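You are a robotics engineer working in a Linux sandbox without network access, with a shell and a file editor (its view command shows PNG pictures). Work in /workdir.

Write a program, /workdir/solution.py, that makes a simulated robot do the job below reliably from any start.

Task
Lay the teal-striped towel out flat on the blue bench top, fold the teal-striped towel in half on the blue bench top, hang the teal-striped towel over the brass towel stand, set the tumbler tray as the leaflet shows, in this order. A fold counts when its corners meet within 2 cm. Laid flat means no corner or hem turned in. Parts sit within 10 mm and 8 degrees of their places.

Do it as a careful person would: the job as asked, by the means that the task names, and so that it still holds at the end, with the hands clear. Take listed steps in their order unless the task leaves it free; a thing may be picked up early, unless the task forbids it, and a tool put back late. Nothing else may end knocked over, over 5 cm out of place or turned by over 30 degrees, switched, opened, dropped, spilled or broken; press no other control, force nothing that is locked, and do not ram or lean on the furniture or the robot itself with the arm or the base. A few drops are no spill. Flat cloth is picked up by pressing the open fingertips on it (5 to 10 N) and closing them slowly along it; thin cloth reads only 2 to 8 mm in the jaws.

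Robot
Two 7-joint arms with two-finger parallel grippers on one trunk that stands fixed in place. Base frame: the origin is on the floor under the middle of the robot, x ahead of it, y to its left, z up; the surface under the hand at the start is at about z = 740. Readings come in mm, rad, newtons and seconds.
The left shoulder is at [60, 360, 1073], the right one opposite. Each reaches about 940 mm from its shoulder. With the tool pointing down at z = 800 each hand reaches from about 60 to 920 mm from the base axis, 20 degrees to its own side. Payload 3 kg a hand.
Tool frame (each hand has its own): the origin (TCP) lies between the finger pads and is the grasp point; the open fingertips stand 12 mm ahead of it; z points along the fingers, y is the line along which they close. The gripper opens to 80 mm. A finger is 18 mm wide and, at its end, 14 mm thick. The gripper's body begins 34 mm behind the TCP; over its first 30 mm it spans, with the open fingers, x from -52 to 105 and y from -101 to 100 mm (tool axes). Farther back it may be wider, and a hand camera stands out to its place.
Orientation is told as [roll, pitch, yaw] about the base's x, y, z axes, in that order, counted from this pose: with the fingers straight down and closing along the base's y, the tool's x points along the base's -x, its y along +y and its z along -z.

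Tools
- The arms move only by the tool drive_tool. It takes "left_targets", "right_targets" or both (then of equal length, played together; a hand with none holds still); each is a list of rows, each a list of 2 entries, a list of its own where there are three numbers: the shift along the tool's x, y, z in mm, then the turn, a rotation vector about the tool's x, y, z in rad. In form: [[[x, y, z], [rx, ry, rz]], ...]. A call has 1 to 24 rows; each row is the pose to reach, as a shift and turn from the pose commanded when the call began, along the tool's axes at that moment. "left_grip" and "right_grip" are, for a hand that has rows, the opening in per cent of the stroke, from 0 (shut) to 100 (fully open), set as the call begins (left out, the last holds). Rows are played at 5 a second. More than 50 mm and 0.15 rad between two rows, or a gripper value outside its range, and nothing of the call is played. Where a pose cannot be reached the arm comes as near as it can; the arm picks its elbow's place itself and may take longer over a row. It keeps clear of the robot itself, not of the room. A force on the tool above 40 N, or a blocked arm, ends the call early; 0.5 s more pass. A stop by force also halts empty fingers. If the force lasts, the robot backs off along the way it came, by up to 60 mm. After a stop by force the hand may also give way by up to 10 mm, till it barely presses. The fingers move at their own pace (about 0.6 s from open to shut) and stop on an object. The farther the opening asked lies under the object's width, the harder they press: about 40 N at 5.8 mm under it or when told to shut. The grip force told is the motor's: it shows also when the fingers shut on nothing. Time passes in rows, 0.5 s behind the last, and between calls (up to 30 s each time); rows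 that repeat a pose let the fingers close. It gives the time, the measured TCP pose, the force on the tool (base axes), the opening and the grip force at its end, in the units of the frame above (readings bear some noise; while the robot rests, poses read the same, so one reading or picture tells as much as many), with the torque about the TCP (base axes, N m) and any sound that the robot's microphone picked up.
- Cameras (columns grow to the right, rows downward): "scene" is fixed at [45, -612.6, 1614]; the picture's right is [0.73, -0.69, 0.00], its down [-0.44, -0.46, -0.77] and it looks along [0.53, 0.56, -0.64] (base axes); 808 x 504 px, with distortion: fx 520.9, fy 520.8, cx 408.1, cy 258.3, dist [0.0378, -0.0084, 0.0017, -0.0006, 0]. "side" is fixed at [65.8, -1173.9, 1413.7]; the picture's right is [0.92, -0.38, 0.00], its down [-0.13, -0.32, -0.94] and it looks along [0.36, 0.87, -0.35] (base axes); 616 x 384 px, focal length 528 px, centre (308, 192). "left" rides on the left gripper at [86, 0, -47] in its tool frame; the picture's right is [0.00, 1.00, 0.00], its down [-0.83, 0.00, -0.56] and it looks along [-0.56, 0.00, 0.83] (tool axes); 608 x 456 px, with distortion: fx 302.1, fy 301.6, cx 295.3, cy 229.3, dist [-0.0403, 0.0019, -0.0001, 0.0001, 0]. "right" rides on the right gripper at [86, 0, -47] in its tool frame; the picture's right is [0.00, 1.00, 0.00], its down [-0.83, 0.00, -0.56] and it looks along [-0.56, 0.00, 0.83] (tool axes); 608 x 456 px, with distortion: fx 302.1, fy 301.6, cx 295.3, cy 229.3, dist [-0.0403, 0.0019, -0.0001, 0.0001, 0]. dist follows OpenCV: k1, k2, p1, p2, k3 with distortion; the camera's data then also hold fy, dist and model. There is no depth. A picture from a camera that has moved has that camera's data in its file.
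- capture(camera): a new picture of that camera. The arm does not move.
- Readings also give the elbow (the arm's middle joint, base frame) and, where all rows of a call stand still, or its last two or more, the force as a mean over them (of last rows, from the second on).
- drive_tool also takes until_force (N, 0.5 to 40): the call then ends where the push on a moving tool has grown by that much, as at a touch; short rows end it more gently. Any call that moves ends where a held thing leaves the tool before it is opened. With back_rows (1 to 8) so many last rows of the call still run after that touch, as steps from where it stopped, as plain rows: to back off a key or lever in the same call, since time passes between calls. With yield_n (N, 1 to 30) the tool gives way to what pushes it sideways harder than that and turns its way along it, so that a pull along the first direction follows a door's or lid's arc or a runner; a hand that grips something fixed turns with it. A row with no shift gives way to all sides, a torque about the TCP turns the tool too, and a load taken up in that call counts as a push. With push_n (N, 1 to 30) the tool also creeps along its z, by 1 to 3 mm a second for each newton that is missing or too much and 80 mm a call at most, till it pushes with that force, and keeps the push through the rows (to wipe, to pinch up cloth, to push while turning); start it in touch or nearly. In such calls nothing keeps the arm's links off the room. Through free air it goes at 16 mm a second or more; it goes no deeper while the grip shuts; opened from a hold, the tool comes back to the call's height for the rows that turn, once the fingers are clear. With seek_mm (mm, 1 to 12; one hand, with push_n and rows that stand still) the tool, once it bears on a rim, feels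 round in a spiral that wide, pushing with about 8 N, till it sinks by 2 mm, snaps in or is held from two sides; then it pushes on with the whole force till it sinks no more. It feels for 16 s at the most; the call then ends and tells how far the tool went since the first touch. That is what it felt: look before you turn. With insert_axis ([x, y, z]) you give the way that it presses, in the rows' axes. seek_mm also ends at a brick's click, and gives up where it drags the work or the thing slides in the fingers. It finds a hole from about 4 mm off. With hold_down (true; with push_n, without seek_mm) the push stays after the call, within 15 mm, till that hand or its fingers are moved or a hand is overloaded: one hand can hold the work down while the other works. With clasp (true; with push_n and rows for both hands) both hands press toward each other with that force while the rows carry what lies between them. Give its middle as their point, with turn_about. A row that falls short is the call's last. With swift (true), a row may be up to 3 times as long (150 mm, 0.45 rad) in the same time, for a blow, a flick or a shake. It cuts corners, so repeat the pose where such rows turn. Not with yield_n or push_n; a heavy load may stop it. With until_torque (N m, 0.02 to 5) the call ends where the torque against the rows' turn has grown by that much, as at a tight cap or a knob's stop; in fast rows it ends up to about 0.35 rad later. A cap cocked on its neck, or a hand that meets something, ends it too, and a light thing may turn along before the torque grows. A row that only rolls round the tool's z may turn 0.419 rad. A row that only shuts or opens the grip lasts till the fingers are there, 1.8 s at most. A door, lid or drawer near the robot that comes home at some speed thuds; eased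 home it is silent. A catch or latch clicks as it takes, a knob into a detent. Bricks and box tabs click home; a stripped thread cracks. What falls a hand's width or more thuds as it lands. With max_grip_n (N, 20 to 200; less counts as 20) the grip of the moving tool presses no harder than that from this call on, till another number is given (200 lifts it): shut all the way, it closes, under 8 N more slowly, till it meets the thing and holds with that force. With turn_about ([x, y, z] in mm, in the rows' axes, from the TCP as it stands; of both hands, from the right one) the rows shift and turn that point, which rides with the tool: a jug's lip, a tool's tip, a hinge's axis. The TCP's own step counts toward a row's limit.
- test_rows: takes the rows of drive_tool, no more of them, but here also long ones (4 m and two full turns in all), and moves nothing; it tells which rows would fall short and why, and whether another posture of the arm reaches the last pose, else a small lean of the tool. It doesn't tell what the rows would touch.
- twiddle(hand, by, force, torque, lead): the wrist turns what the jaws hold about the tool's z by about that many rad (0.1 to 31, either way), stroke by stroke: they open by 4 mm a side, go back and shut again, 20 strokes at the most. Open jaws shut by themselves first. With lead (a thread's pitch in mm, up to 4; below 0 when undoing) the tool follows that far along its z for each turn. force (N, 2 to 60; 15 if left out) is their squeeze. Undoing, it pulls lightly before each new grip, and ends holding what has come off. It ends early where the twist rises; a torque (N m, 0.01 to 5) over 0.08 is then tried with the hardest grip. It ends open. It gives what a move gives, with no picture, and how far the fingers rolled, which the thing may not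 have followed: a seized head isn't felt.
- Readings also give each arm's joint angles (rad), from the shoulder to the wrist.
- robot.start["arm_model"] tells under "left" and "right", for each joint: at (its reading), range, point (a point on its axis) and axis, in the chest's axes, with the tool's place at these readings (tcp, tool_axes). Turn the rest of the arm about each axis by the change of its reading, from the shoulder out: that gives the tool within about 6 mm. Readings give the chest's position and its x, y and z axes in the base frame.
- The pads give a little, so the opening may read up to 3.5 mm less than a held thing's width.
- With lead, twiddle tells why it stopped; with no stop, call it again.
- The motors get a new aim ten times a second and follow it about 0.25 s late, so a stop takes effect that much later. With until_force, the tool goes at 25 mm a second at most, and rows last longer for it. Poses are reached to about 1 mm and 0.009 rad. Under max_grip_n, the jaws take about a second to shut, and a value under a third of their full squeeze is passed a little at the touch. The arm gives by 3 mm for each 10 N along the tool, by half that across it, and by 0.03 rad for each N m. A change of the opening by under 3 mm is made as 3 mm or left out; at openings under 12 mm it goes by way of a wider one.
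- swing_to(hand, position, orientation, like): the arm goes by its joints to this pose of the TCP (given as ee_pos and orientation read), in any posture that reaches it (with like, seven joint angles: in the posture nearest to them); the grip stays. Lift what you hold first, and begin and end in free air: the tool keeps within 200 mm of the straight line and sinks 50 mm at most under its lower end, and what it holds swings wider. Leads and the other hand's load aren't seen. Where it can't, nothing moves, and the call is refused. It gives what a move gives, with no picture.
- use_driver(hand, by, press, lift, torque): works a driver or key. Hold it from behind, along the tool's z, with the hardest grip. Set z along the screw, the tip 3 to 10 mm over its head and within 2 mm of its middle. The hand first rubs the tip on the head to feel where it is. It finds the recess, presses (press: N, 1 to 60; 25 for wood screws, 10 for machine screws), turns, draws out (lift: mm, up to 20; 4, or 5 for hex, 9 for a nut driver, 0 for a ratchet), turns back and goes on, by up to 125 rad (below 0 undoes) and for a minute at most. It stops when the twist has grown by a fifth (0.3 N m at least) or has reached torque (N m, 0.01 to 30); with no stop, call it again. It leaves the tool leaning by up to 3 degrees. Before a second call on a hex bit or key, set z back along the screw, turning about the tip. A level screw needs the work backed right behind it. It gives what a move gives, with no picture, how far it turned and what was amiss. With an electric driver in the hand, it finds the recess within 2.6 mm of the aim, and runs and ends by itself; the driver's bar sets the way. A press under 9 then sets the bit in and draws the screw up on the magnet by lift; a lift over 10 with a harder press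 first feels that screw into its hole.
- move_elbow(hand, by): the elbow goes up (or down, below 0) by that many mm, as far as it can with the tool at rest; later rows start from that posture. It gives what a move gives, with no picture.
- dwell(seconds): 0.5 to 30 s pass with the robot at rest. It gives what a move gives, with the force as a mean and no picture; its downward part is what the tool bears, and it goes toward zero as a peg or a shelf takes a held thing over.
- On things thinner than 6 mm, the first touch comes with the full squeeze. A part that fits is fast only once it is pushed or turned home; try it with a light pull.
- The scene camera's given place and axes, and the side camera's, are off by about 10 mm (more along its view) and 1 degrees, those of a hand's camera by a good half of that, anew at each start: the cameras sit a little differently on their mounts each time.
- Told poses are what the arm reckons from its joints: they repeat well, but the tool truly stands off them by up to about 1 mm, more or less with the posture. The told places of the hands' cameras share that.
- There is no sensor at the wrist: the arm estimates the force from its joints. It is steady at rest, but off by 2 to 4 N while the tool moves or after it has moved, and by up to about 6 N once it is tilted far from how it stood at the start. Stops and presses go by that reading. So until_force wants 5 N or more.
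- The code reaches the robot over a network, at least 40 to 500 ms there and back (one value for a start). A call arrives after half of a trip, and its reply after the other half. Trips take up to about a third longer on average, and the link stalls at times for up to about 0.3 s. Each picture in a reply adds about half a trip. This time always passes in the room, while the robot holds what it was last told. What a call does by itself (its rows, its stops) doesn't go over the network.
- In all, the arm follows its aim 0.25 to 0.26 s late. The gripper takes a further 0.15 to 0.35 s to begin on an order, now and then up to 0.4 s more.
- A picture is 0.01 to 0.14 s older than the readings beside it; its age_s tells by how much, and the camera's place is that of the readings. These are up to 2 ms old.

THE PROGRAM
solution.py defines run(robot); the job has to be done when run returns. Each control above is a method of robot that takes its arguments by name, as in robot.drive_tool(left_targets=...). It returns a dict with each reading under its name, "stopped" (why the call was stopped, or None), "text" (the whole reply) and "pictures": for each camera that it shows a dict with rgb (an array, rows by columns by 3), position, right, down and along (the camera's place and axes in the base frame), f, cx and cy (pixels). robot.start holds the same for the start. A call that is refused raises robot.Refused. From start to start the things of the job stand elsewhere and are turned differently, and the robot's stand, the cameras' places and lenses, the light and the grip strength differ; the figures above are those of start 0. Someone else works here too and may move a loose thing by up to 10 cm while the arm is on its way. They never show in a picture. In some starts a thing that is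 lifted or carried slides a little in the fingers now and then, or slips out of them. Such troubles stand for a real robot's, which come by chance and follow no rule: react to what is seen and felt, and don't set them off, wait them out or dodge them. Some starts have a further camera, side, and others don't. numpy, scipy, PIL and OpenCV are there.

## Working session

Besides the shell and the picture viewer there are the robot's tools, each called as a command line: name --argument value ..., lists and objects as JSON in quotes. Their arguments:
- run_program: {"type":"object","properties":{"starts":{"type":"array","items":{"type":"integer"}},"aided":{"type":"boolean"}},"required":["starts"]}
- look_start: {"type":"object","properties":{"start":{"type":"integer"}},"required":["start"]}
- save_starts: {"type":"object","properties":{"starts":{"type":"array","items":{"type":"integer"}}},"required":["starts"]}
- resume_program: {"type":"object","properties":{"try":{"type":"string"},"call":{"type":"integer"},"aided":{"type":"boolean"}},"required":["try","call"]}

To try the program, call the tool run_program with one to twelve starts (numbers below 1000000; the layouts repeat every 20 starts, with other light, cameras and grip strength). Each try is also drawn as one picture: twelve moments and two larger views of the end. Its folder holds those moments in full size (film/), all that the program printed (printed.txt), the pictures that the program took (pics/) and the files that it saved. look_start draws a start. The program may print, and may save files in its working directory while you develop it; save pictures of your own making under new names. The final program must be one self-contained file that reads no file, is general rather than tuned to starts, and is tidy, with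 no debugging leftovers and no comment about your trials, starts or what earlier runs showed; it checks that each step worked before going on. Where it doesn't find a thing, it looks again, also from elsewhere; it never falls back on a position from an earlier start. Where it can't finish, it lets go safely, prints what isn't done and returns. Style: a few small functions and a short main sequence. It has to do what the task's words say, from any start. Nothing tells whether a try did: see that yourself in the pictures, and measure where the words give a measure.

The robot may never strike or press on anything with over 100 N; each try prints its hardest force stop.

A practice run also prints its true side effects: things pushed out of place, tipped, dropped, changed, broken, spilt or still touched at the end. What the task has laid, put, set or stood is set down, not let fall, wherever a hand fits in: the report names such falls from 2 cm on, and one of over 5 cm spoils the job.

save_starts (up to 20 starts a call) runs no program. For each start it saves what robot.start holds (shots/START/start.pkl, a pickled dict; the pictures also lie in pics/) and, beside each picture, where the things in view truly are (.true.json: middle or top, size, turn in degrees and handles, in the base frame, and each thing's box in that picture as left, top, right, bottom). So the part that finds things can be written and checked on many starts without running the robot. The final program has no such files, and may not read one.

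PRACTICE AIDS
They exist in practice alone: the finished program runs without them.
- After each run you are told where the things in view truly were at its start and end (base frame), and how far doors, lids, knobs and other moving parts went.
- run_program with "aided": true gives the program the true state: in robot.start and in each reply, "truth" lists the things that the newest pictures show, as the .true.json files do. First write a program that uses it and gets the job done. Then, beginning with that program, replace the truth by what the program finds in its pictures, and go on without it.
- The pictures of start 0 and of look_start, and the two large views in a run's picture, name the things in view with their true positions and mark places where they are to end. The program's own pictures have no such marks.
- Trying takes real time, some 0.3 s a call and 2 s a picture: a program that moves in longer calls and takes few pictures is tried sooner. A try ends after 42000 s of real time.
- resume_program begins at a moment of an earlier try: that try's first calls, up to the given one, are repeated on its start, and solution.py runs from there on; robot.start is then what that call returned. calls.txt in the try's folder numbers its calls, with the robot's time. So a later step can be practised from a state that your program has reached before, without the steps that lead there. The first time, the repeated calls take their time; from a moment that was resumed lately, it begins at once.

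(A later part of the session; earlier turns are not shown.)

```bash
cd /workdir && wc -l src/*.py && cat make.sh && cat src/p1.py
```

```text
   59 src/dev.py
  395 src/p1.py
  182 src/p2.py
   77 src/p3.py
  266 src/p4.py
   90 src/p5.py
  213 src/p6.py
   25 src/t.py
   25 src/t_drop.py
 1332 total
#!/bin/bash
# make.sh [dev tail files...]
cd /workdir; cat src/p[1-9].py "$@" > solution.py; python3 -m pyflakes solution.py 2>/dev/null; python3 -c "import ast;ast.parse(open('solution.py').read())"; wc -l solution.py
"""Lay a towel flat, fold it, hang it over its stand, then set the tumbler tray.

Lengths are in mm and angles in degrees, in the base frame. A hand's pose is
[x, y, z, roll, pitch, yaw]; the place of a thing on the bench is [x, y, yaw].
"""
import itertools
from collections import namedtuple
from contextlib import suppress

import cv2
import numpy as np
from scipy.optimize import least_squares
from scipy.spatial.transform import Rotation

HANDS = ("left", "right")
SHOULDER = {"left": np.array([60, 360, 1073]), "right": np.array([60, -360, 1073])}
MID_YAW = {"left": -65, "right": 65}       # middle of each wrist's travel
CAMERA = np.array([86, 0, -47])            # hand camera in the tool frame
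CAMERA_TILT = 34                           # between its view and the fingers

BENCH = 740
CLOTH = BENCH + 4
TOWEL_LENGTH, TOWEL_WIDTH = 480, 300
INSET = 20                                 # a corner is pinched this far inside both edges
RAIL, RAIL_LENGTH = BENCH + 213, 360
LEAFLET_SLOPE, LEAFLET_HEIGHT = np.tan(np.radians(30)), 262
TRAY_FLOOR, RING_OFFSET = BENCH + 6, 47    # the rings lie this far from the tray's middle
MAT_RADIUS, MAT_TOP = 38, TRAY_FLOOR + 6
MAT_CENTRE, SLOTS = BENCH + 44, (22, -22)  # where the mats stand in their rack
GLASS_HEIGHT = 85


class Setback(Exception):
    """A step did not come out as it should."""


class OutOfReach(Setback):
    """An arm cannot get where it is needed."""


# ------------------------------------------------------------------ geometry

def unit(yaw):
    return np.array([np.cos(np.radians(yaw)), np.sin(np.radians(yaw))])


def bearing(vector):
    return np.degrees(np.arctan2(vector[1], vector[0]))


def wrap(angle, middle=0, period=360):
    return (angle - middle + period / 2) % period - period / 2 + middle


def ramp(value, low, high):
    return np.clip((value - low) / (high - low), 0, 1)


def lattice(*ticks):
    return np.array(list(itertools.product(*ticks)), float)


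def rod(start, end, count):
    return np.linspace(start, end, count)


def ring(radius, z, angles=range(0, 360, 20)):
    return np.array([[*(radius * unit(angle)), z] for angle in angles])


def put(points, places):
    """Points of a thing's own frame in the base frame, for one place or many."""
    x, y, yaw = np.moveaxis(np.asarray(places, float)[..., None], -2, 0)
    u, v, z = np.asarray(points, float).T
    cos, sin = np.cos(np.radians(yaw)), np.sin(np.radians(yaw))
    return np.stack(np.broadcast_arrays(x + u * cos - v * sin, y + u * sin + v * cos, z), -1)


def axes_of(pose):
    turn = Rotation.from_euler("xyz", np.asarray(pose)[..., 3:], degrees=True)
    return turn.as_matrix() @ np.diag([-1, 1, -1])


def hand_pose(xy, z, yaw, pitch=0, roll=0):
    return np.array([xy[0], xy[1], z, roll, pitch, yaw], float)


def shifted(pose, dx=0, dy=0, dz=0):
    return pose + [dx, dy, dz, 0, 0, 0]


def backed_off(pose, distance):
    return shifted(pose, *(-distance * axes_of(pose)[:, 2]))


def viewpoint(xy, distance, yaw=0, tilt=5, aside=0):
    """The hand's pose from which its camera sees a spot of the bench, `tilt` off the vertical
    and `aside` off the picture's middle, away from the fingers."""
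    pose = hand_pose(xy, BENCH, yaw, CAMERA_TILT - aside - tilt)
    ahead, across = unit(CAMERA_TILT - aside)
    return shifted(pose, *(-axes_of(pose) @ (CAMERA + distance * np.array([-across, 0, ahead]))))


# ------------------------------------------------------------------ pictures

class View:
    """A hand camera's picture, with the correction of that camera's mount."""

    def __init__(self, picture, mount=np.zeros(6)):
        told = np.column_stack([picture[key] for key in ("right", "down", "along")])
        self.origin = picture["position"] + told @ mount[3:]
        self.axes = told @ Rotation.from_rotvec(mount[:3]).as_matrix()
        self.lens = np.array([[picture["f"], 0, picture["cx"]],
                              [0, picture.get("fy", picture["f"]), picture["cy"]], [0, 0, 1]])
        self.dist = np.array(picture.get("dist", np.zeros(5)), float)
        self.rgb = np.asarray(picture["rgb"])
        self.maps = {}

    def pixels(self, points):
        x, y, z = np.moveaxis((points - self.origin) @ self.axes, -1, 0)
        x, y = x / np.maximum(z, 1), y / np.maximum(z, 1)
        r2 = np.minimum(x * x + y * y, 3)
        gain = 1 + self.dist[0] * r2 + self.dist[1] * r2 * r2
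        return np.stack([x * gain, y * gain], -1) * np.diag(self.lens)[:2] + self.lens[:2, 2]

    def rays(self, pixels):
        """Unit directions in the camera's own axes."""
        flat = cv2.undistortPoints(pixels.reshape(-1, 1, 2), self.lens, self.dist)[:, 0]
        rays = np.column_stack([flat, np.ones(len(flat))])
        return rays / np.linalg.norm(rays, axis=1, keepdims=True)

    def read(self, image, points):
        """The image's values where the points appear; NaN outside the picture."""
        pixels = self.pixels(points).astype(np.float32).reshape(-1, 2)
        rows = np.resize(pixels, (len(pixels) // 1000 + 1, 1000, 2))
        values = cv2.remap(image, rows, None, cv2.INTER_LINEAR, borderValue=(np.nan,) * 3)
        return values.reshape(-1, *image.shape[2:])[:len(pixels)].reshape(
            points.shape[:-1] + image.shape[2:])

    def logs(self):
        return np.log(cv2.GaussianBlur(self.rgb.astype(np.float32), (0, 0), 0.7) + 2)

    def classify(self, tint, pose, opening):
        """Rate each pixel from 0 to 1 for each material, by its colour against the bench's."""
        logs = self.logs()
        red, blue = (logs[..., c] - logs[..., 1] - tint[c] for c in (0, 2))
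        bench = ramp(np.hypot(red, blue), 0.09, 0.04)
        light = logs[..., 1] - np.median(logs[..., 1][bench >= min(1, bench.max())])
        white = ramp(light + 1.5 * np.clip(red - blue, 0, 0.2), 0.35, 0.55) * ramp(blue, -0.35, -0.25)
        teal = ramp(red - 0.8 * blue, -0.05, -0.25)
        warm = ramp(red, 0.12, 0.22) * ramp(blue, -0.25, -0.4)
        maps = {"bench": bench * ramp(light, 0.5, 0.35), "teal": teal, "warm": warm,
                "stripe": ramp(red - 0.8 * blue, 0.12, -0.05),
                "cloth": np.minimum(white + teal, 1),
                "mat": warm * ramp(blue, -0.65, -0.95),
                "brass": warm * ramp(red, 0.45, 0.35),
                "green": ramp(blue, -0.08, -0.2) * ramp(red, 0.04, -0.04) * (1 - teal),
                "brown": ramp(red, 0.15, 0.35) * ramp(red + blue, -0.12, 0.02),
                "tray": ramp(red, 0.03, 0.07) * ramp(red - blue, 0.45, 0.35) * ramp(light, 0.3, 0.1)}
        hidden = np.zeros(light.shape, np.float32)
        for side in (1, -1):
            finger = [[x, side * (opening / 2 + y), z] for x in (-12, 12)
                      for y, z in ((-4, 14), (17, 14), (-4, -12), (17, -4), (8, -34), (46, -34))]
            outline = self.pixels(pose[:3] + finger @ axes_of(pose).T).astype(np.int32)
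            cv2.fillConvexPoly(hidden, cv2.convexHull(outline), np.nan)
        self.maps = {name: (cv2.GaussianBlur(image, (0, 0), 0.7) + hidden).astype(np.float32)
                     for name, image in maps.items()}
        return self


def bench_tint(views):
    """Log colour of the bench against its green: the bluest wide area in one camera's pictures."""
    spots = lattice(range(250, 900, 10), range(-600, 500, 10), [BENCH])
    colours = np.concatenate([view.read(view.logs(), spots) for view in views])
    colours = (colours - colours[:, 1:2])[~np.isnan(colours[:, 0])]
    blueness = colours[:, 2] - colours[:, 0]
    return np.median(colours[abs(blueness - np.percentile(blueness, 85)) < 0.06], axis=0)


def match_features(views):
    """Features seen in two views: the two views' numbers and the ray in each."""
    found = []
    for view in views:
        grey = cv2.cvtColor(view.rgb, cv2.COLOR_RGB2GRAY)
        keys, looks = cv2.SIFT_create(1200, contrastThreshold=0.015).detectAndCompute(grey, None)
        found.append((view.rays(cv2.KeyPoint_convert(keys) - 0.25), looks))
    pairs = [(i, j, found[i][0][best.queryIdx], found[j][0][best.trainIdx])
             for i, j in itertools.combinations(range(len(views)), 2)
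             for best, second in cv2.BFMatcher().knnMatch(found[i][1], found[j][1], k=2)
             if best.distance < 0.8 * second.distance]
    return [np.array(column) for column in zip(*pairs)]


def calibrate(shots):
    """The mounts that make the matched rays of (hand, picture) shots meet, and where they meet."""
    first, second, ray_a, ray_b = match_features([View(picture) for _, picture in shots])
    spread = np.tile(np.repeat([0.01, 7], 3), 2)

    def meet(guess):
        mounts = dict(zip(HANDS, (guess * spread).reshape(2, 6)))
        views = [View(picture, mounts[hand]) for hand, picture in shots]
        axes, origins = np.array([v.axes for v in views]), np.array([v.origin for v in views])
        a, b = np.einsum("nij,nj->ni", axes[first], ray_a), np.einsum("nij,nj->ni", axes[second], ray_b)
        base, normal = origins[second] - origins[first], np.cross(a, b)
        size = np.linalg.norm(normal, axis=1)
        s, t = ((np.cross(base, ray) * normal).sum(1) / size ** 2 for ray in (b, a))
        miss = views[0].lens[0, 0] * (base * normal).sum(1) / size / np.hypot(s, t)
        sound = (size > 0.1) & (np.minimum(s, t) > 200) & (np.minimum(s, t) < 1600)
        return miss, sound, origins[first] + a * s[:, None], mounts

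    guess = np.zeros(12)
    for gate, scale in ((15, 3), (4, 0.5), (1.5, 0.5)):
        miss, sound = meet(guess)[:2]
        keep = sound & (abs(miss) < gate)
        guess = least_squares(lambda g: np.r_[meet(g)[0][keep] / scale, g], guess, loss="soft_l1").x
    points, mounts = meet(guess)[2:]
    return mounts, points[keep]


# ------------------------------------------------------------ finding things

# A model has a landmark, which must show its material, and cues: each is a material,
# points of the thing that show it and points beside the thing that do not.
Model = namedtuple("Model", "material landmark cues")
Match = namedtuple("Match", "place score")


def glass_radius(from_mouth):
    return np.interp(from_mouth, [0, GLASS_HEIGHT], [29.5, 23.7])


def glass_points(margin=0):
    return np.concatenate([ring(glass_radius(z) + margin, BENCH + z) for z in (2, 42, 84)])


def glass_model(colour):
    return Model(colour, [0, 0, BENCH + 42], [(colour, glass_points(-3), None)])


def standing_model(colour, z):
    """The outline of a glass that stands mouth down at a height, seen along its x."""
    def silhouette(margin):
        sides = [ring(glass_radius(up) + margin, z + up, (-90, 90)) for up in range(25, 80, 10)]
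        return np.concatenate([ring(glass_radius(85) + margin, z + 85, range(-90, 91, 10)), *sides])
    return Model(colour, [0, 0, z + 85], [(colour, np.r_[silhouette(-2), silhouette(-6)], np.r_[silhouette(2), silhouette(6)])])


def lying_model(colour):
    """The outline of a glass that lies with its mouth toward its x, seen from above."""
    def silhouette(margin):
        sides = [[GLASS_HEIGHT / 2 - up, side * (glass_radius(up) + margin), BENCH + glass_radius(up)]
                 for up in range(5, 85, 5) for side in (1, -1)]
        ends = lattice(np.array([1, -1]) * (GLASS_HEIGHT / 2 + 2 * margin), range(-18, 19, 6), [BENCH + 27])
        return np.r_[sides, ends]
    return Model(colour, [0, 0, BENCH + 27], [(colour, np.r_[silhouette(-2), silhouette(-6)], np.r_[silhouette(2), silhouette(6)])])


def mat_arcs(slots, *radii):
    return np.array([[r * c, slot, MAT_CENTRE + r * s] for slot in slots for r in radii
                     for c, s in map(unit, range(0, 181, 18))]).reshape(-1, 3)


def rack_model(slots):
    return Model("warm", [0, 0, BENCH + 20], [("mat", mat_arcs(slots, 27, 31, 35), mat_arcs(slots, 39, 43))])


def rim_model():
    """A standing mat, seen edge on."""
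    return Model("mat", [0, 0, MAT_CENTRE + 36], [("mat", mat_arcs((-2, 0, 2), 36), mat_arcs((-7, -5, 5, 7), 36))])


def mat_model(z):
    return Model("mat", [0, 0, z], [("mat", np.r_[ring(31, z), ring(35, z)], np.r_[ring(39, z), ring(43, z)])])


def outline(half_x, half_y, z, count=10):
    corners = [[half_x * i, half_y * j, z] for i, j in ((1, 1), (-1, 1), (-1, -1), (1, -1), (1, 1))]
    return np.concatenate([rod(a, b, count) for a, b in zip(corners, corners[1:])])


def tray_model():
    def rims(z, *margins):
        return np.concatenate([outline(100 + m, 53 + m, z) for m in margins])
    return Model("tray", [0, 0, TRAY_FLOOR], [("tray", rims(BENCH + 7, -2, -8), rims(BENCH + 4, 3, 9))])


def stand_points(count):
    ends = [[-RAIL_LENGTH / 2, 0, RAIL], [RAIL_LENGTH / 2, 0, RAIL]]
    return np.concatenate([rod(*ends, count)] + [rod(end, [*end[:2], BENCH + 5], count) for end in ends])


def stand_model():
    skin = np.concatenate([stand_points(10) + offset for offset in 4 * np.r_[np.eye(3), -np.eye(3)]])
    return Model("brass", [0, 0, RAIL], [("brass", skin, None)])


def patch(side, along, across=(3, 9, 16), z=CLOTH):
    """Points of the towel, given from a corner along its long edge and across, in the frame
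    of that corner's pinch point: x runs in along the long edge, the hem toward y * side."""
    return (lattice(along, across, [z]) - [INSET, INSET, 0]) * [1, side, 1]


def stripe_cue(side, across, z=CLOTH):
    return "stripe", patch(side, (19, 22, 42, 63, 73), across, z), patch(side, (5, 11, 29, 35, 51), across, z)


def edge_cues(side, z=CLOTH):
    along = (3, 10, 20, 32, 50)
    return [("cloth", patch(side, (3, 9), z=z), patch(side, (-3, -7), z=z)),
            ("cloth", patch(side, along, (3, 9), z), patch(side, along, (-3, -7), z))]


def corner_model(side):
    return Model("teal", patch(side, [68], [10])[0], edge_cues(side) + [stripe_cue(side, (3, 9, 16))])


def crease_model(side):
    return Model("cloth", [0, 0, CLOTH + 8], edge_cues(side, CLOTH + 8))


def shown(views, material, points):
    """How much each point looks like a material, as a mean over the views that see it."""
    values = np.array([view.read(view.maps[material], points) for view in views])
    seen = ~np.isnan(values)
    return np.where(seen, values, 0).sum(0) / np.maximum(seen.sum(0), min(len(views), 2))


def score(views, cues, places):
    """From 0 to 1; every cue has to fit for a high score."""
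    def level(material, points):
        return 0 if points is None else shown(views, material, put(points, places)).mean(-1)
    contrasts = [level(material, on) - level(material, off) for material, on, off in cues]
    return (np.mean(contrasts, axis=0) + np.min(contrasts, axis=0)) / 2


def refine(views, cues, place, turn):
    steps = lattice((0, -1, 1), (0, -1, 1), (0, -1, 1)) * [3, 3, turn]
    for shrink in 0.85 ** np.arange(16):
        trials = place + steps * shrink
        scores = score(views, cues, trials)
        place = trials[scores.argmax()]
    return Match(place, scores.max())


def search(views, model, spots, yaws=(0,), count=1):
    """The best matches of a model whose landmark is at one of the spots, best first."""
    there = shown(views, model.material, np.column_stack([spots, np.full(len(spots), model.landmark[2])]))
    spots = spots[np.argsort(-there)[:min((there > 0.4).sum(), 2500)]]
    if not len(spots):
        return [Match(np.zeros(3), 0)]
    places = [np.column_stack([spots - put([model.landmark], [0, 0, yaw])[0, :2], np.full(len(spots), yaw)])
              for yaw in yaws]
    scores = np.concatenate([score(views, model.cues, part) for part in places])
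    places, matches = np.concatenate(places), []
    for _ in range(count):
        place = places[scores.argmax()]
        matches.append(refine(views, model.cues, place, np.ptp(yaws) / len(yaws) / 2))
        scores[np.linalg.norm(places[:, :2] - place[:2], axis=1) < 50] = -1
    return sorted(matches, key=lambda match: -match.score)


def around(xy, span, step=3):
    ticks = np.arange(-span, span + 1, step)
    return lattice(ticks, ticks) + xy[:2]


def locate(views, model, guess, span, turn=0):
    """The best match within `span` and `turn` of a guessed place."""
    landmark = put([model.landmark], guess)[0]
    return search(views, model, around(landmark, span), guess[2] + np.linspace(-turn, turn, turn // 4 + 1))[0]


def find_front(views):
    """x of the bench's front edge."""
    xs = np.arange(120, 620, 2)
    spots = lattice(xs, range(-550, 400, 10), [BENCH]).reshape(len(xs), -1, 3)
    blue = np.median(shown(views, "bench", spots), axis=1)
    return xs[np.argmax(blue > 0.3)]


def find_leaflet(points, front):
    """The middle of the leaflet's lower edge with the way it faces, and its half width."""
    points = points[(points[:, 0] > front + 280) & (abs(points[:, 2] - BENCH - 140) < 125)]
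    best = np.zeros(len(points), bool)
    for yaw in np.arange(-40, 40, 0.5):
        depth = points[:, :2] @ unit(yaw) - (points[:, 2] - BENCH) * LEAFLET_SLOPE
        near = abs(depth[:, None] - depth[::5]) < 4
        on = near[:, near.sum(0).argmax()]
        if on.sum() > best.sum():
            best, facing, distance = on, yaw, np.median(depth[on])
    if best.sum() < 30:
        raise Setback("the leaflet was not found")
    low, high = np.percentile(points[best, :2] @ unit(facing + 90), [1, 99])
    middle = distance * unit(facing) + (low + high) / 2 * unit(facing + 90)
    return np.array([*middle, facing]), (high - low) / 2 + 30
```

```bash
cd /workdir && cat src/p2.py src/p3.py
```

```text
# ------------------------------------------------------------------ the robot

def hand_boxes(opening):
    """Boxes in the tool frame round the fingers, their links, body, camera, handle and wrist."""
    half = opening / 2
    return np.array([[[-10, -half - 15, -10], [10, half + 15, 12]],
                     [[-12, -half - 35, -34], [12, half + 35, -10]],
                     [[-52, -101, -110], [35, 101, -34]],
                     [[35, -22, -72], [108, 22, -30]],
                     [[-92, -25, -150], [0, 25, -100]],
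                     [[-60, -60, -270], [60, 60, -110]]])


LOAD = np.array([[-34, -34, -72], [34, 34, 22]])      # round a mat or glass in the fingers


def box_distance(points, low, high):
    """From each point to a box; below zero inside it."""
    beyond = np.maximum(low - points, points - high)
    return np.linalg.norm(np.maximum(beyond, 0), axis=-1) + np.minimum(beyond.max(-1), 0)


def between(waypoints, step=45, turn=7.5):
    """Poses that lead through the waypoints, for one hand or for both, in small enough steps."""
    poses = []
    for start, end in zip(waypoints, waypoints[1:]):
        change = (end - start).reshape(-1, 6)
        count = max(np.linalg.norm(change[:, :3], axis=1).max() / step, abs(change[:, 3:]).sum(1).max() / turn)
        poses.extend(np.linspace(start, end, int(np.ceil(count)) + 1)[1:])
    return np.array(poses or waypoints[-1:])


def rows_from(start, poses):
    axes = axes_of(start)
    turns = Rotation.from_matrix(axes.T @ axes_of(poses)).as_rotvec()
    return np.stack([(poses[:, :3] - start[:3]) @ axes, turns], 1).tolist()


class Cell:
    """The robot, with what it has found out about its cameras and the bench."""

    def __init__(self, robot):
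        self.robot, self.state = robot, dict(robot.start)
        self.mounts, self.tints = {}, {}
        self.shapes = {name: thing.shape for name, thing in THINGS.items()}
        self.shapes["mat"] = ring(MAT_RADIUS, BENCH + 6)
        self.places, self.bodies = {}, {}
        self.front, self.load, self.setbacks = None, None, 0

    def pose(self, hand):
        roll, pitch, yaw = np.degrees(self.state[hand + "_orientation"])
        return np.array([*self.state[hand + "_ee_pos"], roll, pitch, wrap(yaw, MID_YAW[hand])])

    def width(self, hand):
        return self.state[hand + "_width"]

    def picture(self, hand):
        return self.robot.capture(camera=hand)["pictures"][hand]

    def look(self, hand):
        view = View(self.picture(hand), self.mounts[hand])
        return view.classify(self.tints[hand], self.pose(hand), self.width(hand))

    def note(self, name, place):
        self.places[name], self.bodies[name] = place, put(self.shapes[name], place)

    def obstacles(self, without=()):
        return np.concatenate([body for name, body in self.bodies.items() if name not in without])

    def clearance(self, hand, poses, opening, without=()):
        """The least room that the hand and its load have at any of these poses, both from the
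        things on the bench and from the pose where the elbow is fully bent."""
        points, boxes, least = self.obstacles(without), hand_boxes(opening), 60
        for pose in np.reshape(poses, (-1, 6)):
            axes = axes_of(pose)
            flange = pose[:3] - 207 * axes[:, 2]
            inward = np.cross(axes[:, 2], np.cross(SHOULDER[hand] - flange, axes[:, 2]))
            wrist = flange + 88 * inward / np.linalg.norm(inward)
            near = points[np.linalg.norm(points - pose[:3], axis=1) < 340] - pose[:3]
            least = min(least, np.linalg.norm(points - wrist, axis=1).min() - 85,
                        (np.linalg.norm(SHOULDER[hand] - wrist) - 150) / 4,
                        box_distance((near @ axes)[:, None], boxes[:, 0], boxes[:, 1]).min(initial=least))
            if self.load and hand == "right":
                least = box_distance(near, *LOAD).min(initial=least)
        return least

    def reaches(self, paths):
        """Whether the hands can follow these waypoints from where they are."""
        waypoints = [np.array([self.pose(hand) for hand in paths]), *np.stack(list(paths.values()), 1)]
        poses = between(waypoints, step=1000, turn=100)
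        rows = {hand + "_targets": rows_from(self.pose(hand), poses[:, i]) for i, hand in enumerate(paths)}
        return "short" not in self.robot.test_rows(**rows)["text"]

    def move(self, paths, opening=None, step=45, hold=0, **options):
        """Lead hands through their waypoints, {hand: poses}; tells whether a touch ended it."""
        starts = np.array([self.pose(hand) for hand in paths])
        poses = between([starts, *np.stack(list(paths.values()), 1)], step)
        poses = np.concatenate([poses, poses[-1:].repeat(hold, 0)])
        for part in np.array_split(poses, -(-len(poses) // 22)):
            for i, hand in enumerate(paths):
                options[hand + "_targets"] = rows_from(starts[i], part[:, i])
                if opening is not None:
                    options[hand + "_grip"] = opening / 0.8
            self.state.update(self.robot.drive_tool(**options))
            if self.state["stopped"] and "as was asked" in self.state["stopped"]:
                return True
            if self.state["stopped"]:
                raise Setback(self.state["stopped"])
            starts = part[-1]
            missed = max(np.linalg.norm(self.pose(hand)[:3] - starts[i, :3]) for i, hand in enumerate(paths))
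            if missed > 10 and "push_n" not in options:
                raise OutOfReach("an arm did not reach its pose")
        return False

    def grip(self, hand, opening, hold=2, **options):
        self.move({hand: [self.pose(hand)]}, opening, hold=hold, **options)

    def route(self, hand, poses):
        """The lowest clear way to the first of these poses from which the arm can follow the rest."""
        start, goal = self.pose(hand), poses[0]

        def via(pose, height, out=0):
            radial = pose[:2] - SHOULDER[hand][:2]
            return shifted(pose, *(max(out - np.linalg.norm(radial), 0) * unit(bearing(radial))), max(height - pose[2], 0))
        middle = (start + goal) / 2
        routes = [[via(start, height, out), via(middle, height, 1.1 * out), via(goal, height, out), goal]
                  for height in (0, BENCH + 180, BENCH + 260, BENCH + 340) for out in (0, 360)]
        opening = self.width(hand)
        ends = max(self.clearance(hand, [start, goal], opening) - 2, -5)
        rooms = np.array([self.clearance(hand, between([start, *route], 25), opening) for route in routes])
        order = np.argsort(-np.minimum(rooms, min(25, ends)), kind="stable")
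        return next((routes[i] for i in order[rooms[order] >= min(5, ends)][:3]
                     if self.reaches({hand: routes[i] + list(poses[1:])})), None)

    def unwind(self, hand):
        """Rise and swing back into the posture of the start."""
        pose, first = self.pose(hand), self.robot.start
        with suppress(Setback):
            self.move({hand: [shifted(pose, dz=max(BENCH + 340 - pose[2], 0))]})
        if self.pose(hand)[2] > BENCH + 200:
            with suppress(self.robot.Refused):
                self.state.update(self.robot.swing_to(hand=hand, position=[420, 1.05 * SHOULDER[hand][1], BENCH + 400],
                                                      orientation=[0, 0, 0], like=first[hand + "_joint angles"]))

    def go(self, hand, ways, opening, what, without=(), enough=15):
        """Of several lists of waypoints, take the first that has room and is in reach, and travel
        to its beginning. If the arm's posture is in the way, unwind it and try once more."""
        routes = {}

        def usable(way):
            routes[hand] = self.route(hand, way)
            return routes[hand]
        for last in (False, True):
            try:
                way = choose(ways, lambda way: self.clearance(hand, between(way, 25), opening, without),
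                             usable, what, enough)
                self.move({hand: routes[hand]}, None if self.load and hand == "right" else opening)
                return way
            except OutOfReach:
                if last:
                    raise
                self.unwind(hand)

    def park(self, hand):
        self.go(hand, [[hand_pose([420, 1.05 * SHOULDER[hand][1]], BENCH + 380, MID_YAW[hand] / 2)]], 80, "park")


def choose(options, room, usable, what, enough=15, least=3):
    """The first usable option with enough room; failing that, the usable one with the most."""
    tight = []
    for option in options:
        space = room(option)
        if space >= enough and usable(option):
            return option
        if least <= space < enough:
            tight.append((-space, len(tight), option))
    for _, _, option in sorted(tight):
        if usable(option):
            return option
    raise OutOfReach("there is no room to " + what)


# ------------------------------------------------------------------ the survey

def stand_shape():
    feet = [ring(26, BENCH + 5) + [x, 0, 0] for x in (-RAIL_LENGTH / 2, RAIL_LENGTH / 2)]
    return np.concatenate([stand_points(24) + offset for offset in 9 * np.r_[np.eye(3), -np.eye(3)]] + feet)


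def leaflet_shape(half_width):
    across, up = lattice(np.linspace(-half_width, half_width, 30), np.linspace(0, LEAFLET_HEIGHT, 18)).T
    return np.column_stack([up * LEAFLET_SLOPE, across, BENCH + up])


def rack_shape(slots):
    return np.concatenate([outline(40, 36, BENCH + 40), mat_arcs(slots, MAT_RADIUS)])


Thing = namedtuple("Thing", "model yaws shape")
THINGS = {"stand": Thing(stand_model(), range(-15, 16, 3), stand_shape()),
          "tray": Thing(tray_model(), range(0, 180, 10), outline(100, 53, BENCH + 9, 20)),
          "rack": Thing(rack_model(SLOTS), range(-90, 90, 10), rack_shape(SLOTS)),
          "green": Thing(glass_model("green"), (0,), glass_points()),
          "brown": Thing(glass_model("brown"), (0,), glass_points())}

SURVEY = [{"left": [viewpoint([520, 150], 560)], "right": [viewpoint([570, -300], 560)]},
          {"left": [viewpoint([600, 330], 520, 35, 25)], "right": [viewpoint([600, -380], 500, -35, 25)]},
          {"left": [viewpoint([620, 40], 480, -60, 32)], "right": [viewpoint([620, -200], 480, 60, 32)]}]


def bench_spots(cell):
    """Spots of the bench that are not behind the leaflet."""
    spots = lattice(np.arange(cell.front, cell.front + 520, 4), np.arange(-720, 620, 4))
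    leaflet = cell.places["leaflet"]
    depth, across = ((spots - leaflet[:2]) @ unit(leaflet[2] + turn) for turn in (0, 90))
    return spots[(depth < 0) | (abs(across) > 220)]


def survey(cell):
    """Look over the bench, calibrate the hand cameras on it and find every thing but the towel."""
    shots = []
    for paths in [None] + SURVEY:
        if paths:
            cell.move(paths, 80, hold=1)
        shots += [(hand, cell.picture(hand), cell.pose(hand)) for hand in HANDS]
    cell.mounts, points = calibrate([shot[:2] for shot in shots])
    cell.tints = {hand: bench_tint([View(picture) for _, picture, _ in shots[i::2]])
                  for i, hand in enumerate(HANDS)}
    views = [View(picture, cell.mounts[hand]).classify(cell.tints[hand], pose, 80)
             for hand, picture, pose in shots]
    cell.front = find_front(views[2:4])
    leaflet, half_width = find_leaflet(points, cell.front)
    cell.shapes["leaflet"] = leaflet_shape(half_width)
    cell.note("leaflet", leaflet)
    for name, thing in THINGS.items():
        match = search(views, thing.model, bench_spots(cell), thing.yaws)[0]
        if match.score < 0.3:
            raise Setback("the %s was not found" % name)
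        cell.note(name, match.place)


def recheck(cell, view):
    """Follow up loose things that a view shows to have been moved."""
    for name in ("tray", "rack", "green", "brown"):
        thing, place = THINGS[name], cell.places[name]
        if score([view], thing.model.cues, place) < 0.3:
            match = search([view], thing.model, around(place, 120, 4), thing.yaws)[0]
            if match.score > 0.55:
                cell.note(name, match.place)


def overview(cell, xy, distance=470, yaw=0):
    """The left camera's view of a spot from above."""
    cell.travel("left", viewpoint(xy, distance, yaw), 80)
    view = cell.look("left")
    recheck(cell, view)
    return view
```

```bash
cd /workdir && cat src/p4.py src/p5.py
```

```text
# ------------------------------------------------------------ handling cloth

# A place of the towel to pinch: how it looks, and the hand's yaw against the place's.
Grasp = namedtuple("Grasp", "model place turn")


def both(place, along, z, gap, left=(0, 0), right=(0, 0)):
    """Poses of both hands, `gap` apart across a place's x, cameras outward, with (roll, pitch)."""
    spots = put([[along, gap / 2, z], [along, -gap / 2, z]], place)
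    return np.array([[*spots[0], *left, place[2] - 90], [*spots[1], *right, place[2] + 90]])


def split(waypoints):
    return dict(zip(HANDS, np.swapaxes(waypoints, 0, 1)))


def held(cell):
    """The place midway between the hands, and the gap between them."""
    left, right = (cell.pose(hand)[:2] for hand in HANDS)
    return np.array([*(left + right) / 2, bearing(left - right) - 90]), np.linalg.norm(left - right)


def path_room(cell, waypoints, opening=20):
    paths = split(between(waypoints, 30))
    return min(cell.clearance(hand, paths[hand], opening, ["tray"]) for hand in HANDS)


def carry(cell, waypoints, step=30, **options):
    """Move both hands, which must still hold the towel afterwards."""
    touched = cell.move(split(waypoints), step=step, **options)
    if min(map(cell.width, HANDS)) < 1:
        raise Setback("the towel slipped out of the fingers")
    return touched


def touching(hand, place, turn=0, pitch=0):
    """The hand's pose with its fingertips on cloth that lies at a place."""
    height = CLOTH + 9 * abs(np.sin(np.radians(pitch)))
    return backed_off(hand_pose(place, height, wrap(place[2] + turn, MID_YAW[hand]), pitch), 12)


def approach(hand, grasp, pitch, shift=(0, 0)):
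    pose = touching(hand, grasp.place + [*shift, 0], grasp.turn, pitch)
    return [backed_off(pose, distance) for distance in (100, 50, 5)]


def relocate(view, grasp, span):
    place, fit = locate([view], grasp.model, grasp.place, span, 24)
    if fit < 0.4:
        raise Setback("the towel is not where it was seen")
    return grasp._replace(place=place)


def pinch(cell, hand, grasp, pitch, opening=36):
    """Pinch the cloth, after a close look at it."""
    for _ in range(3):
        cell.travel(hand, approach(hand, grasp, pitch)[0], opening)
        grasp = relocate(cell.look(hand), grasp, 30)
        cell.move({hand: approach(hand, grasp, pitch)[1:]})
        cell.grip(hand, opening, push_n=7)
        cell.grip(hand, 0, hold=3, push_n=7, max_grip_n=200)
        if cell.width(hand) > 1.5:
            return
        cell.move({hand: [backed_off(cell.pose(hand), 40)]})
    raise Setback("the fingers did not catch the towel")


def free_pitch(cell, hand, grasp):
    return choose((0, 10, 20, 30), lambda pitch: cell.clearance(hand, approach(hand, grasp, pitch), 36, ["tray"]),
                  lambda pitch: cell.reaches({hand: approach(hand, grasp, pitch)}), "pinch the towel")


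def slide(cell, hand, strokes, opening, z=CLOTH):
    """Slide something flat along under the fingertips, by the first of the (spot, shift) that has room."""
    def way(spot, shift, turn, pitch):
        grasp = Grasp(None, np.array([*spot, MID_YAW[hand]]), turn)
        poses = approach(hand, grasp, pitch) + approach(hand, grasp, pitch, shift)[::-1]
        return [shifted(pose, dz=z - CLOTH) for pose in poses]

    ways = [way(*stroke, turn, pitch) for stroke in strokes
            for turn in (0, -25, 25, -65, 65, -105, 105) for pitch in (0, 20)]
    way = cell.go(hand, ways, opening, "slide it", ["tray", "mat"], 10)
    cell.move({hand: way[1:3]})
    cell.grip(hand, opening, push_n=7)
    cell.move({hand: [cell.pose(hand) + way[3] - way[2]]}, step=12, push_n=7)
    cell.move({hand: way[-1:]})


def give_way(pose, lean):
    """The right hand, holding the towel, leans out of the left arm's way."""
    return pose + [0, 0, 1.5 * lean, lean, 0, 0]


def plan_pair(cell, grasps, lean, waiting):
    """The least slide of the towel that lets both hands get at it, and the hands' pitches."""
    def paths(option):
        shift = option[:2]
        left, right = (approach(hand, grasps[hand], pitch, shift) for hand, pitch in zip(HANDS, option[2:]))
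        return {"left": [shifted(waiting, *shift)] * 4 + left, "right": right + [give_way(right[-1], lean)] * 4}

    def room(option):
        return min(cell.clearance(hand, paths(option)[hand][part], 36, ["tray"])
                   for hand, part in (("left", slice(4, 7)), ("right", slice(0, 4))))
    spare = np.clip(min(grasp.place[0] for grasp in grasps.values()) - cell.front - 25, 0, 120)
    options = lattice(-np.arange(0, spare + 1, 20), range(-60, 201, 20),
                      (10, 20, 30) if lean else (0, 20, 35), (0,) if lean else (0, 20))
    options = options[np.argsort(np.linalg.norm(options[:, :2], axis=1), kind="stable")]
    return choose(options, room, lambda option: cell.reaches(paths(option)), "take the towel")


def take_pair(cell, grasps, inward, lean=0, opening=36):
    """Pinch the two ends of an edge; `inward` leads from it into the towel."""
    for _ in range(3):
        waiting = hand_pose(grasps["left"].place[:2] + [-60, 160 + 4 * lean], BENCH + 330, -90 - 2 * lean)
        *shift, left_pitch, right_pitch = plan_pair(cell, grasps, lean, waiting)
        if not any(shift):
            cell.travel("left", waiting)
            pinch(cell, "right", grasps["right"], right_pitch, opening)
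            if lean:
                cell.move({"right": [give_way(cell.pose("right"), lean)]})
            return pinch(cell, "left", grasps["left"], left_pitch, opening)
        middle = np.mean([grasp.place[:2] for grasp in grasps.values()], axis=0)
        shift = np.array(shift) * (1 + 12 / np.hypot(*shift))
        slide(cell, "left", middle + 130 * inward, shift, 70)
        view = overview(cell, middle + shift + 80 * inward, 420)
        grasps = {hand: relocate(view, grasp._replace(place=grasp.place + [*shift, 0]), 60)
                  for hand, grasp in grasps.items()}
    raise Setback("the towel did not slide")


def release(cell, poses, outward, opening=44):
    """Let go of two corners so that they fall outward, and rise."""
    away = poses + [*(outward * opening / 2), 0, 0, 0, 0]
    cell.move(split(np.linspace(poses, away, 5)), opening)
    cell.move({hand: [backed_off(pose, 60)] for hand, pose in zip(HANDS, away)})


# ------------------------------------------------------------ laying it flat

# The towel's own frame has x across it and y along it. Its corners by their signs:
CORNERS = NEAR_LEFT, NEAR_RIGHT, FAR_LEFT, FAR_RIGHT = (-1, 1), (-1, -1), (1, 1), (1, -1)
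HALF_TOWEL = np.array([TOWEL_WIDTH, TOWEL_LENGTH]) / 2
# The hands' way as they lay the towel down toward the robot: x in its frame, z and their lean back.
LAY = [(185, 1030, 20), (145, 1002, 20), (20, 885, 10), (-75, 800, 0), (-103, 772, 0)]


def model_of(corner):
    return corner_model(-corner[0] * corner[1])


def corner_place(place, corner):
    spot = put([[*((HALF_TOWEL - INSET) * corner), 0]], place)[0]
    return np.array([*spot[:2], place[2] - 90 * corner[1]])


def find_corners(cell, middle):
    """The best match for each corner of a towel that lies round a spot, in a heap or flat."""
    cell.park("right")
    view = overview(cell, middle)
    return {corner: locate([view], model_of(corner), np.array([*(middle[:2] + [0, 100 * corner[1]]), -90 * corner[1]]),
                           240, 56) for corner in CORNERS}


def flat_place(corners):
    """The place of a towel whose corners show it to lie flat, else None."""
    spots = np.array([corners[corner].place[:2] for corner in CORNERS])
    place = np.array([*spots.mean(0), bearing(np.array(CORNERS)[:, 1] @ spots) - 90])
    errors = np.linalg.norm(spots - [corner_place(place, corner)[:2] for corner in CORNERS], axis=1)
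    print("flat", [round(float(m.score), 2) for m in corners.values()], errors.round(), place.round())
    return place if min(match.score for match in corners.values()) > 0.5 and errors.max() < 22 else None


def bench_room(cell, places, without=()):
    """How far the flat towel, at each place, keeps from the things on the bench and from its edge."""
    points = cell.obstacles(without)
    offsets = points[None, points[:, 2] < BENCH + 45, :2] - places[:, None, :2]
    local = np.stack([(offsets * unit(places[:, 2] + turn).T[:, None]).sum(-1) for turn in (0, 90)], -1)
    to_edge = put(outline(*HALF_TOWEL, 0, 2), places)[..., 0].min(1) - cell.front
    return np.minimum(box_distance(local, -HALF_TOWEL, HALF_TOWEL).min(1), to_edge)


def lay_path(cell, place, gap=440):
    """The left hand leans away from the stand as far as it must to pass the rail."""
    to_rail = cell.places["stand"][1] - corner_place(place, NEAR_LEFT)[1]
    pitch = np.interp(to_rail, [75, 92, 112, 132], [45, 35, 20, 0])
    return [both(place, along, z, gap, (lean, pitch), (-lean, 0)) for along, z, lean in LAY]


def plan_flat(cell):
    """The place for the flat towel, between the stand and the other things."""
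    beside = cell.places["stand"][1] - TOWEL_LENGTH / 2
    places = lattice(cell.front + np.arange(170, 275, 10), beside - np.arange(40, 150, 5), range(-15, 16, 5))
    cramp = np.linalg.norm(put([[-130, -220, 0]], places)[:, 0, :2] - SHOULDER["right"][:2], axis=1)
    merit = (np.minimum(bench_room(cell, places), 25) + np.minimum(bench_room(cell, places, ["tray"]), 15)
             + 0.2 * np.minimum(cramp, 290)
             - 0.5 * abs(places[:, 2]) - 0.05 * places[:, 0] - 0.05 * abs(places[:, 1] - beside + 90))
    return choose(places[np.argsort(-merit)][:400], lambda place: path_room(cell, lay_path(cell, place)),
                  lambda place: cell.reaches(split(lay_path(cell, place))), "lay the towel out", enough=10)


def take_near_edge(cell, corners):
    """Pinch the left corner and draw it aside, which bares the right one; then pinch that."""
    left, right = (Grasp(model_of(corner), corners[corner].place, 0) for corner in (NEAR_LEFT, NEAR_RIGHT))
    pinch(cell, "left", left, free_pitch(cell, "left", left))
    aside = hand_pose([left.place[0], cell.places["stand"][1] - 150], BENCH + 90, -90)
    cell.move({"left": [backed_off(cell.pose("left"), 30), aside]}, step=25)
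    guess = right.place
    if corners[NEAR_RIGHT].score < 0.5:
        guess = np.array([*(left.place[:2] + 200 * unit(left.place[2])), 80])
    cell.travel("right", viewpoint(guess, 300, 75, CAMERA_TILT - 10), 80)
    right = right._replace(place=locate([cell.look("right")], right.model, guess, 120, 56).place)
    pinch(cell, "right", right, free_pitch(cell, "right", right))


def take_far_edge(cell, corners):
    grasps = {hand: Grasp(model_of(corner), corners[corner].place, 0)
              for hand, corner in zip(HANDS, (FAR_LEFT, FAR_RIGHT))}
    take_pair(cell, grasps, -unit(bearing(grasps["left"].place - grasps["right"].place) - 90))


def spread(cell, place):
    """Lift the towel by the two corners in the hands, stretch it and lay it down at a place."""
    start, gap = held(cell)
    carry(cell, [both([*start[:2], place[2]], 0, BENCH + 200, min(gap, 360)), both(place, 100, BENCH + 380, 390)])
    taut = carry(cell, [both(place, 100, BENCH + 380, 442)], step=5, until_force=10)
    path = lay_path(cell, place, held(cell)[1] - 10 * taut - 4)
    carry(cell, path[:1], hold=2)
    carry(cell, path[1:], step=20)
    release(cell, path[-1], -unit(place[2]))


def slide_clear(cell, place):
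    """Slide the flat towel off whatever it lies against; tells whether that was needed."""
    shifts = lattice(range(-60, 61, 10), range(0, 101, 10), [0])
    room = bench_room(cell, place + shifts)
    shift = shifts[np.argmax(np.minimum(room, 10) - 0.05 * np.linalg.norm(shifts, axis=1))]
    needed = bench_room(cell, place[None])[0] < min(-3, room.max() - 8)
    if needed:
        slide(cell, "left", put([[0, 200, 0]], place)[0, :2], shift[:2], 70)
    return needed


def lay_flat(cell):
    """Lay the towel out flat; gives its corners. A corner that stays turned in is freed by
    laying the towel anew from its other long edge."""
    middle, laid = np.array([cell.front + 180, cell.places["stand"][1] - 330]), False
    for attempt in range(6):
        corners = find_corners(cell, middle)
        place = flat_place(corners)
        if place is not None:
            if attempt > 3 or not slide_clear(cell, place):
                return corners
            continue
        near, far = (min(corners[side, 1].score, corners[side, -1].score) for side in (-1, 1))
        if max(corners[NEAR_LEFT].score, far) < 0.4:
            raise Setback("no corner of the towel shows")
        place = plan_flat(cell)
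        if far > 0.6 and (laid or far > near + 0.15):
            take_far_edge(cell, corners)
        else:
            take_near_edge(cell, corners)
        spread(cell, place)
        middle, laid = place[:2], True
    raise Setback("the towel does not lie flat")


# ---------------------------------------------------------------- folding it

HEM_GAP = TOWEL_WIDTH - 2 * INSET
# The hands' way (x from the lower hem, z) as they lay the towel away from the robot and fold it back.
FOLD = [(-45, 1235), (5, 1205), (60, 1168), (275, 980), (215, 930), (115, 860)]


def turn_path(cell, place):
    """Lift the towel by its hem and turn it until the hem faces the robot."""
    start, end = held(cell)[0], np.array([*put([[FOLD[0][0], 0, 0]], place)[0, :2], place[2]])
    pitch, roll = cell.pose("left")[4], cell.pose("right")[3]
    return [both(start + (end - start) * [moved, moved, turned], 0, z, HEM_GAP - 12,
                 (0, pitch * (1 - turned)), (roll * (1 - turned), 0))
            for moved, turned, z in ((0.1, 0, 860), (0.45, 0.25, 1020), (0.8, 0.6, 1170), (1, 1, FOLD[0][1]))]


def fold_path(place):
    return [both(place, along, z, HEM_GAP - 6) for along, z in FOLD]


def plan_fold(cell):
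    """The place for the middle of the lower hem, with room to pinch the crease later."""
    def path(place):
        return fold_path(place) + [both(place, 40, BENCH + 30, HEM_GAP), both(place, 240, BENCH + 20, HEM_GAP)]
    places = lattice(max(cell.front + 30, 280) + np.arange(0, 81, 20),
                     cell.places["stand"][1] - np.array([275, 295, 315, 335]), [0])
    return choose(places, lambda place: path_room(cell, path(place), 44),
                  lambda place: cell.reaches(split(turn_path(cell, place) + path(place))), "fold the towel")


def hem_corners(views, hem, span):
    """The pinch points of a hem's left and right corner, each from its own view."""
    guesses = put([[INSET, HEM_GAP / 2, hem[2]], [INSET, -HEM_GAP / 2, hem[2]]], hem)
    matches = [locate([view], corner_model(side), guess, span, 16) for view, side, guess in zip(views, (-1, 1), guesses)]
    corners = np.array([match.place[:2] for match in matches])
    if min(match.score for match in matches) < 0.5 or abs(np.linalg.norm(corners[0] - corners[1]) - HEM_GAP) > 25:
        raise Setback("a corner of the hem is turned in")
    return corners


def hem_place(corners):
    yaw = bearing(corners[0] - corners[1]) - 90
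    return np.array([*(corners.mean(0) - INSET * unit(yaw)), yaw])


def fold(cell, corners):
    """Fold the flat towel hem to hem; gives the place of the hems' middle."""
    grasps = {"left": Grasp(model_of(FAR_RIGHT), corners[FAR_RIGHT].place, 90),
              "right": Grasp(model_of(NEAR_RIGHT), corners[NEAR_RIGHT].place, -90)}
    take_pair(cell, grasps, unit(bearing(grasps["left"].place - grasps["right"].place) + 90), lean=25)
    hem = plan_fold(cell)
    carry(cell, turn_path(cell, hem), hold=4)
    carry(cell, fold_path(hem), step=20)
    lower = hem_corners([cell.look(hand) for hand in HANDS], hem, 60)
    hem = hem_place(lower)
    path = [both(hem, along, z, HEM_GAP - 4) for along, z in ((68, 800), (44, 774))]
    carry(cell, path, step=15)
    release(cell, path[-1], -unit(hem[2]))
    cell.park("right")
    view = overview(cell, put([[100, 0, 0]], hem)[0], 380)
    upper = hem_corners([view, view], hem, 40)
    print("fold error", (upper - lower).round())
    if np.linalg.norm(upper - lower, axis=1).max() > 17:
        raise Setback("the corners of the fold do not meet")
    return hem


# ---------------------------------------------------------------- hanging it

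# The hands' way over the rail: how far they are on its near side (-y), z, and the left one's roll.
DRAPE = [(140, 1205, 20), (-22, 1205, 20), (-22, 1082, 10), (25, 1062, 0),
         (75, 1025, -20), (100, 960, -40), (72, 882, -45)]
RIGHT_ROLL = 75


def drape_path(place, gap):
    """Poses in which the cloth leaves both hands' fingertips along one line."""
    return [np.array([backed_off(pose, 20) for pose in both(place, along, z - 20, gap, (roll, 10), (RIGHT_ROLL, 0))])
            for along, z, roll in DRAPE]


def hang(cell, hem):
    """Take the folded towel by its crease and hang it over the rail."""
    creases = put([[TOWEL_LENGTH / 2 - INSET, side * HEM_GAP / 2, hem[2] + 180] for side in (1, -1)], hem)
    view = cell.look("left")
    grasps = {hand: relocate(view, Grasp(crease_model(side), place, 90 * side), 40)
              for hand, side, place in zip(HANDS, (1, -1), creases)}
    take_pair(cell, grasps, -unit(hem[2]))
```

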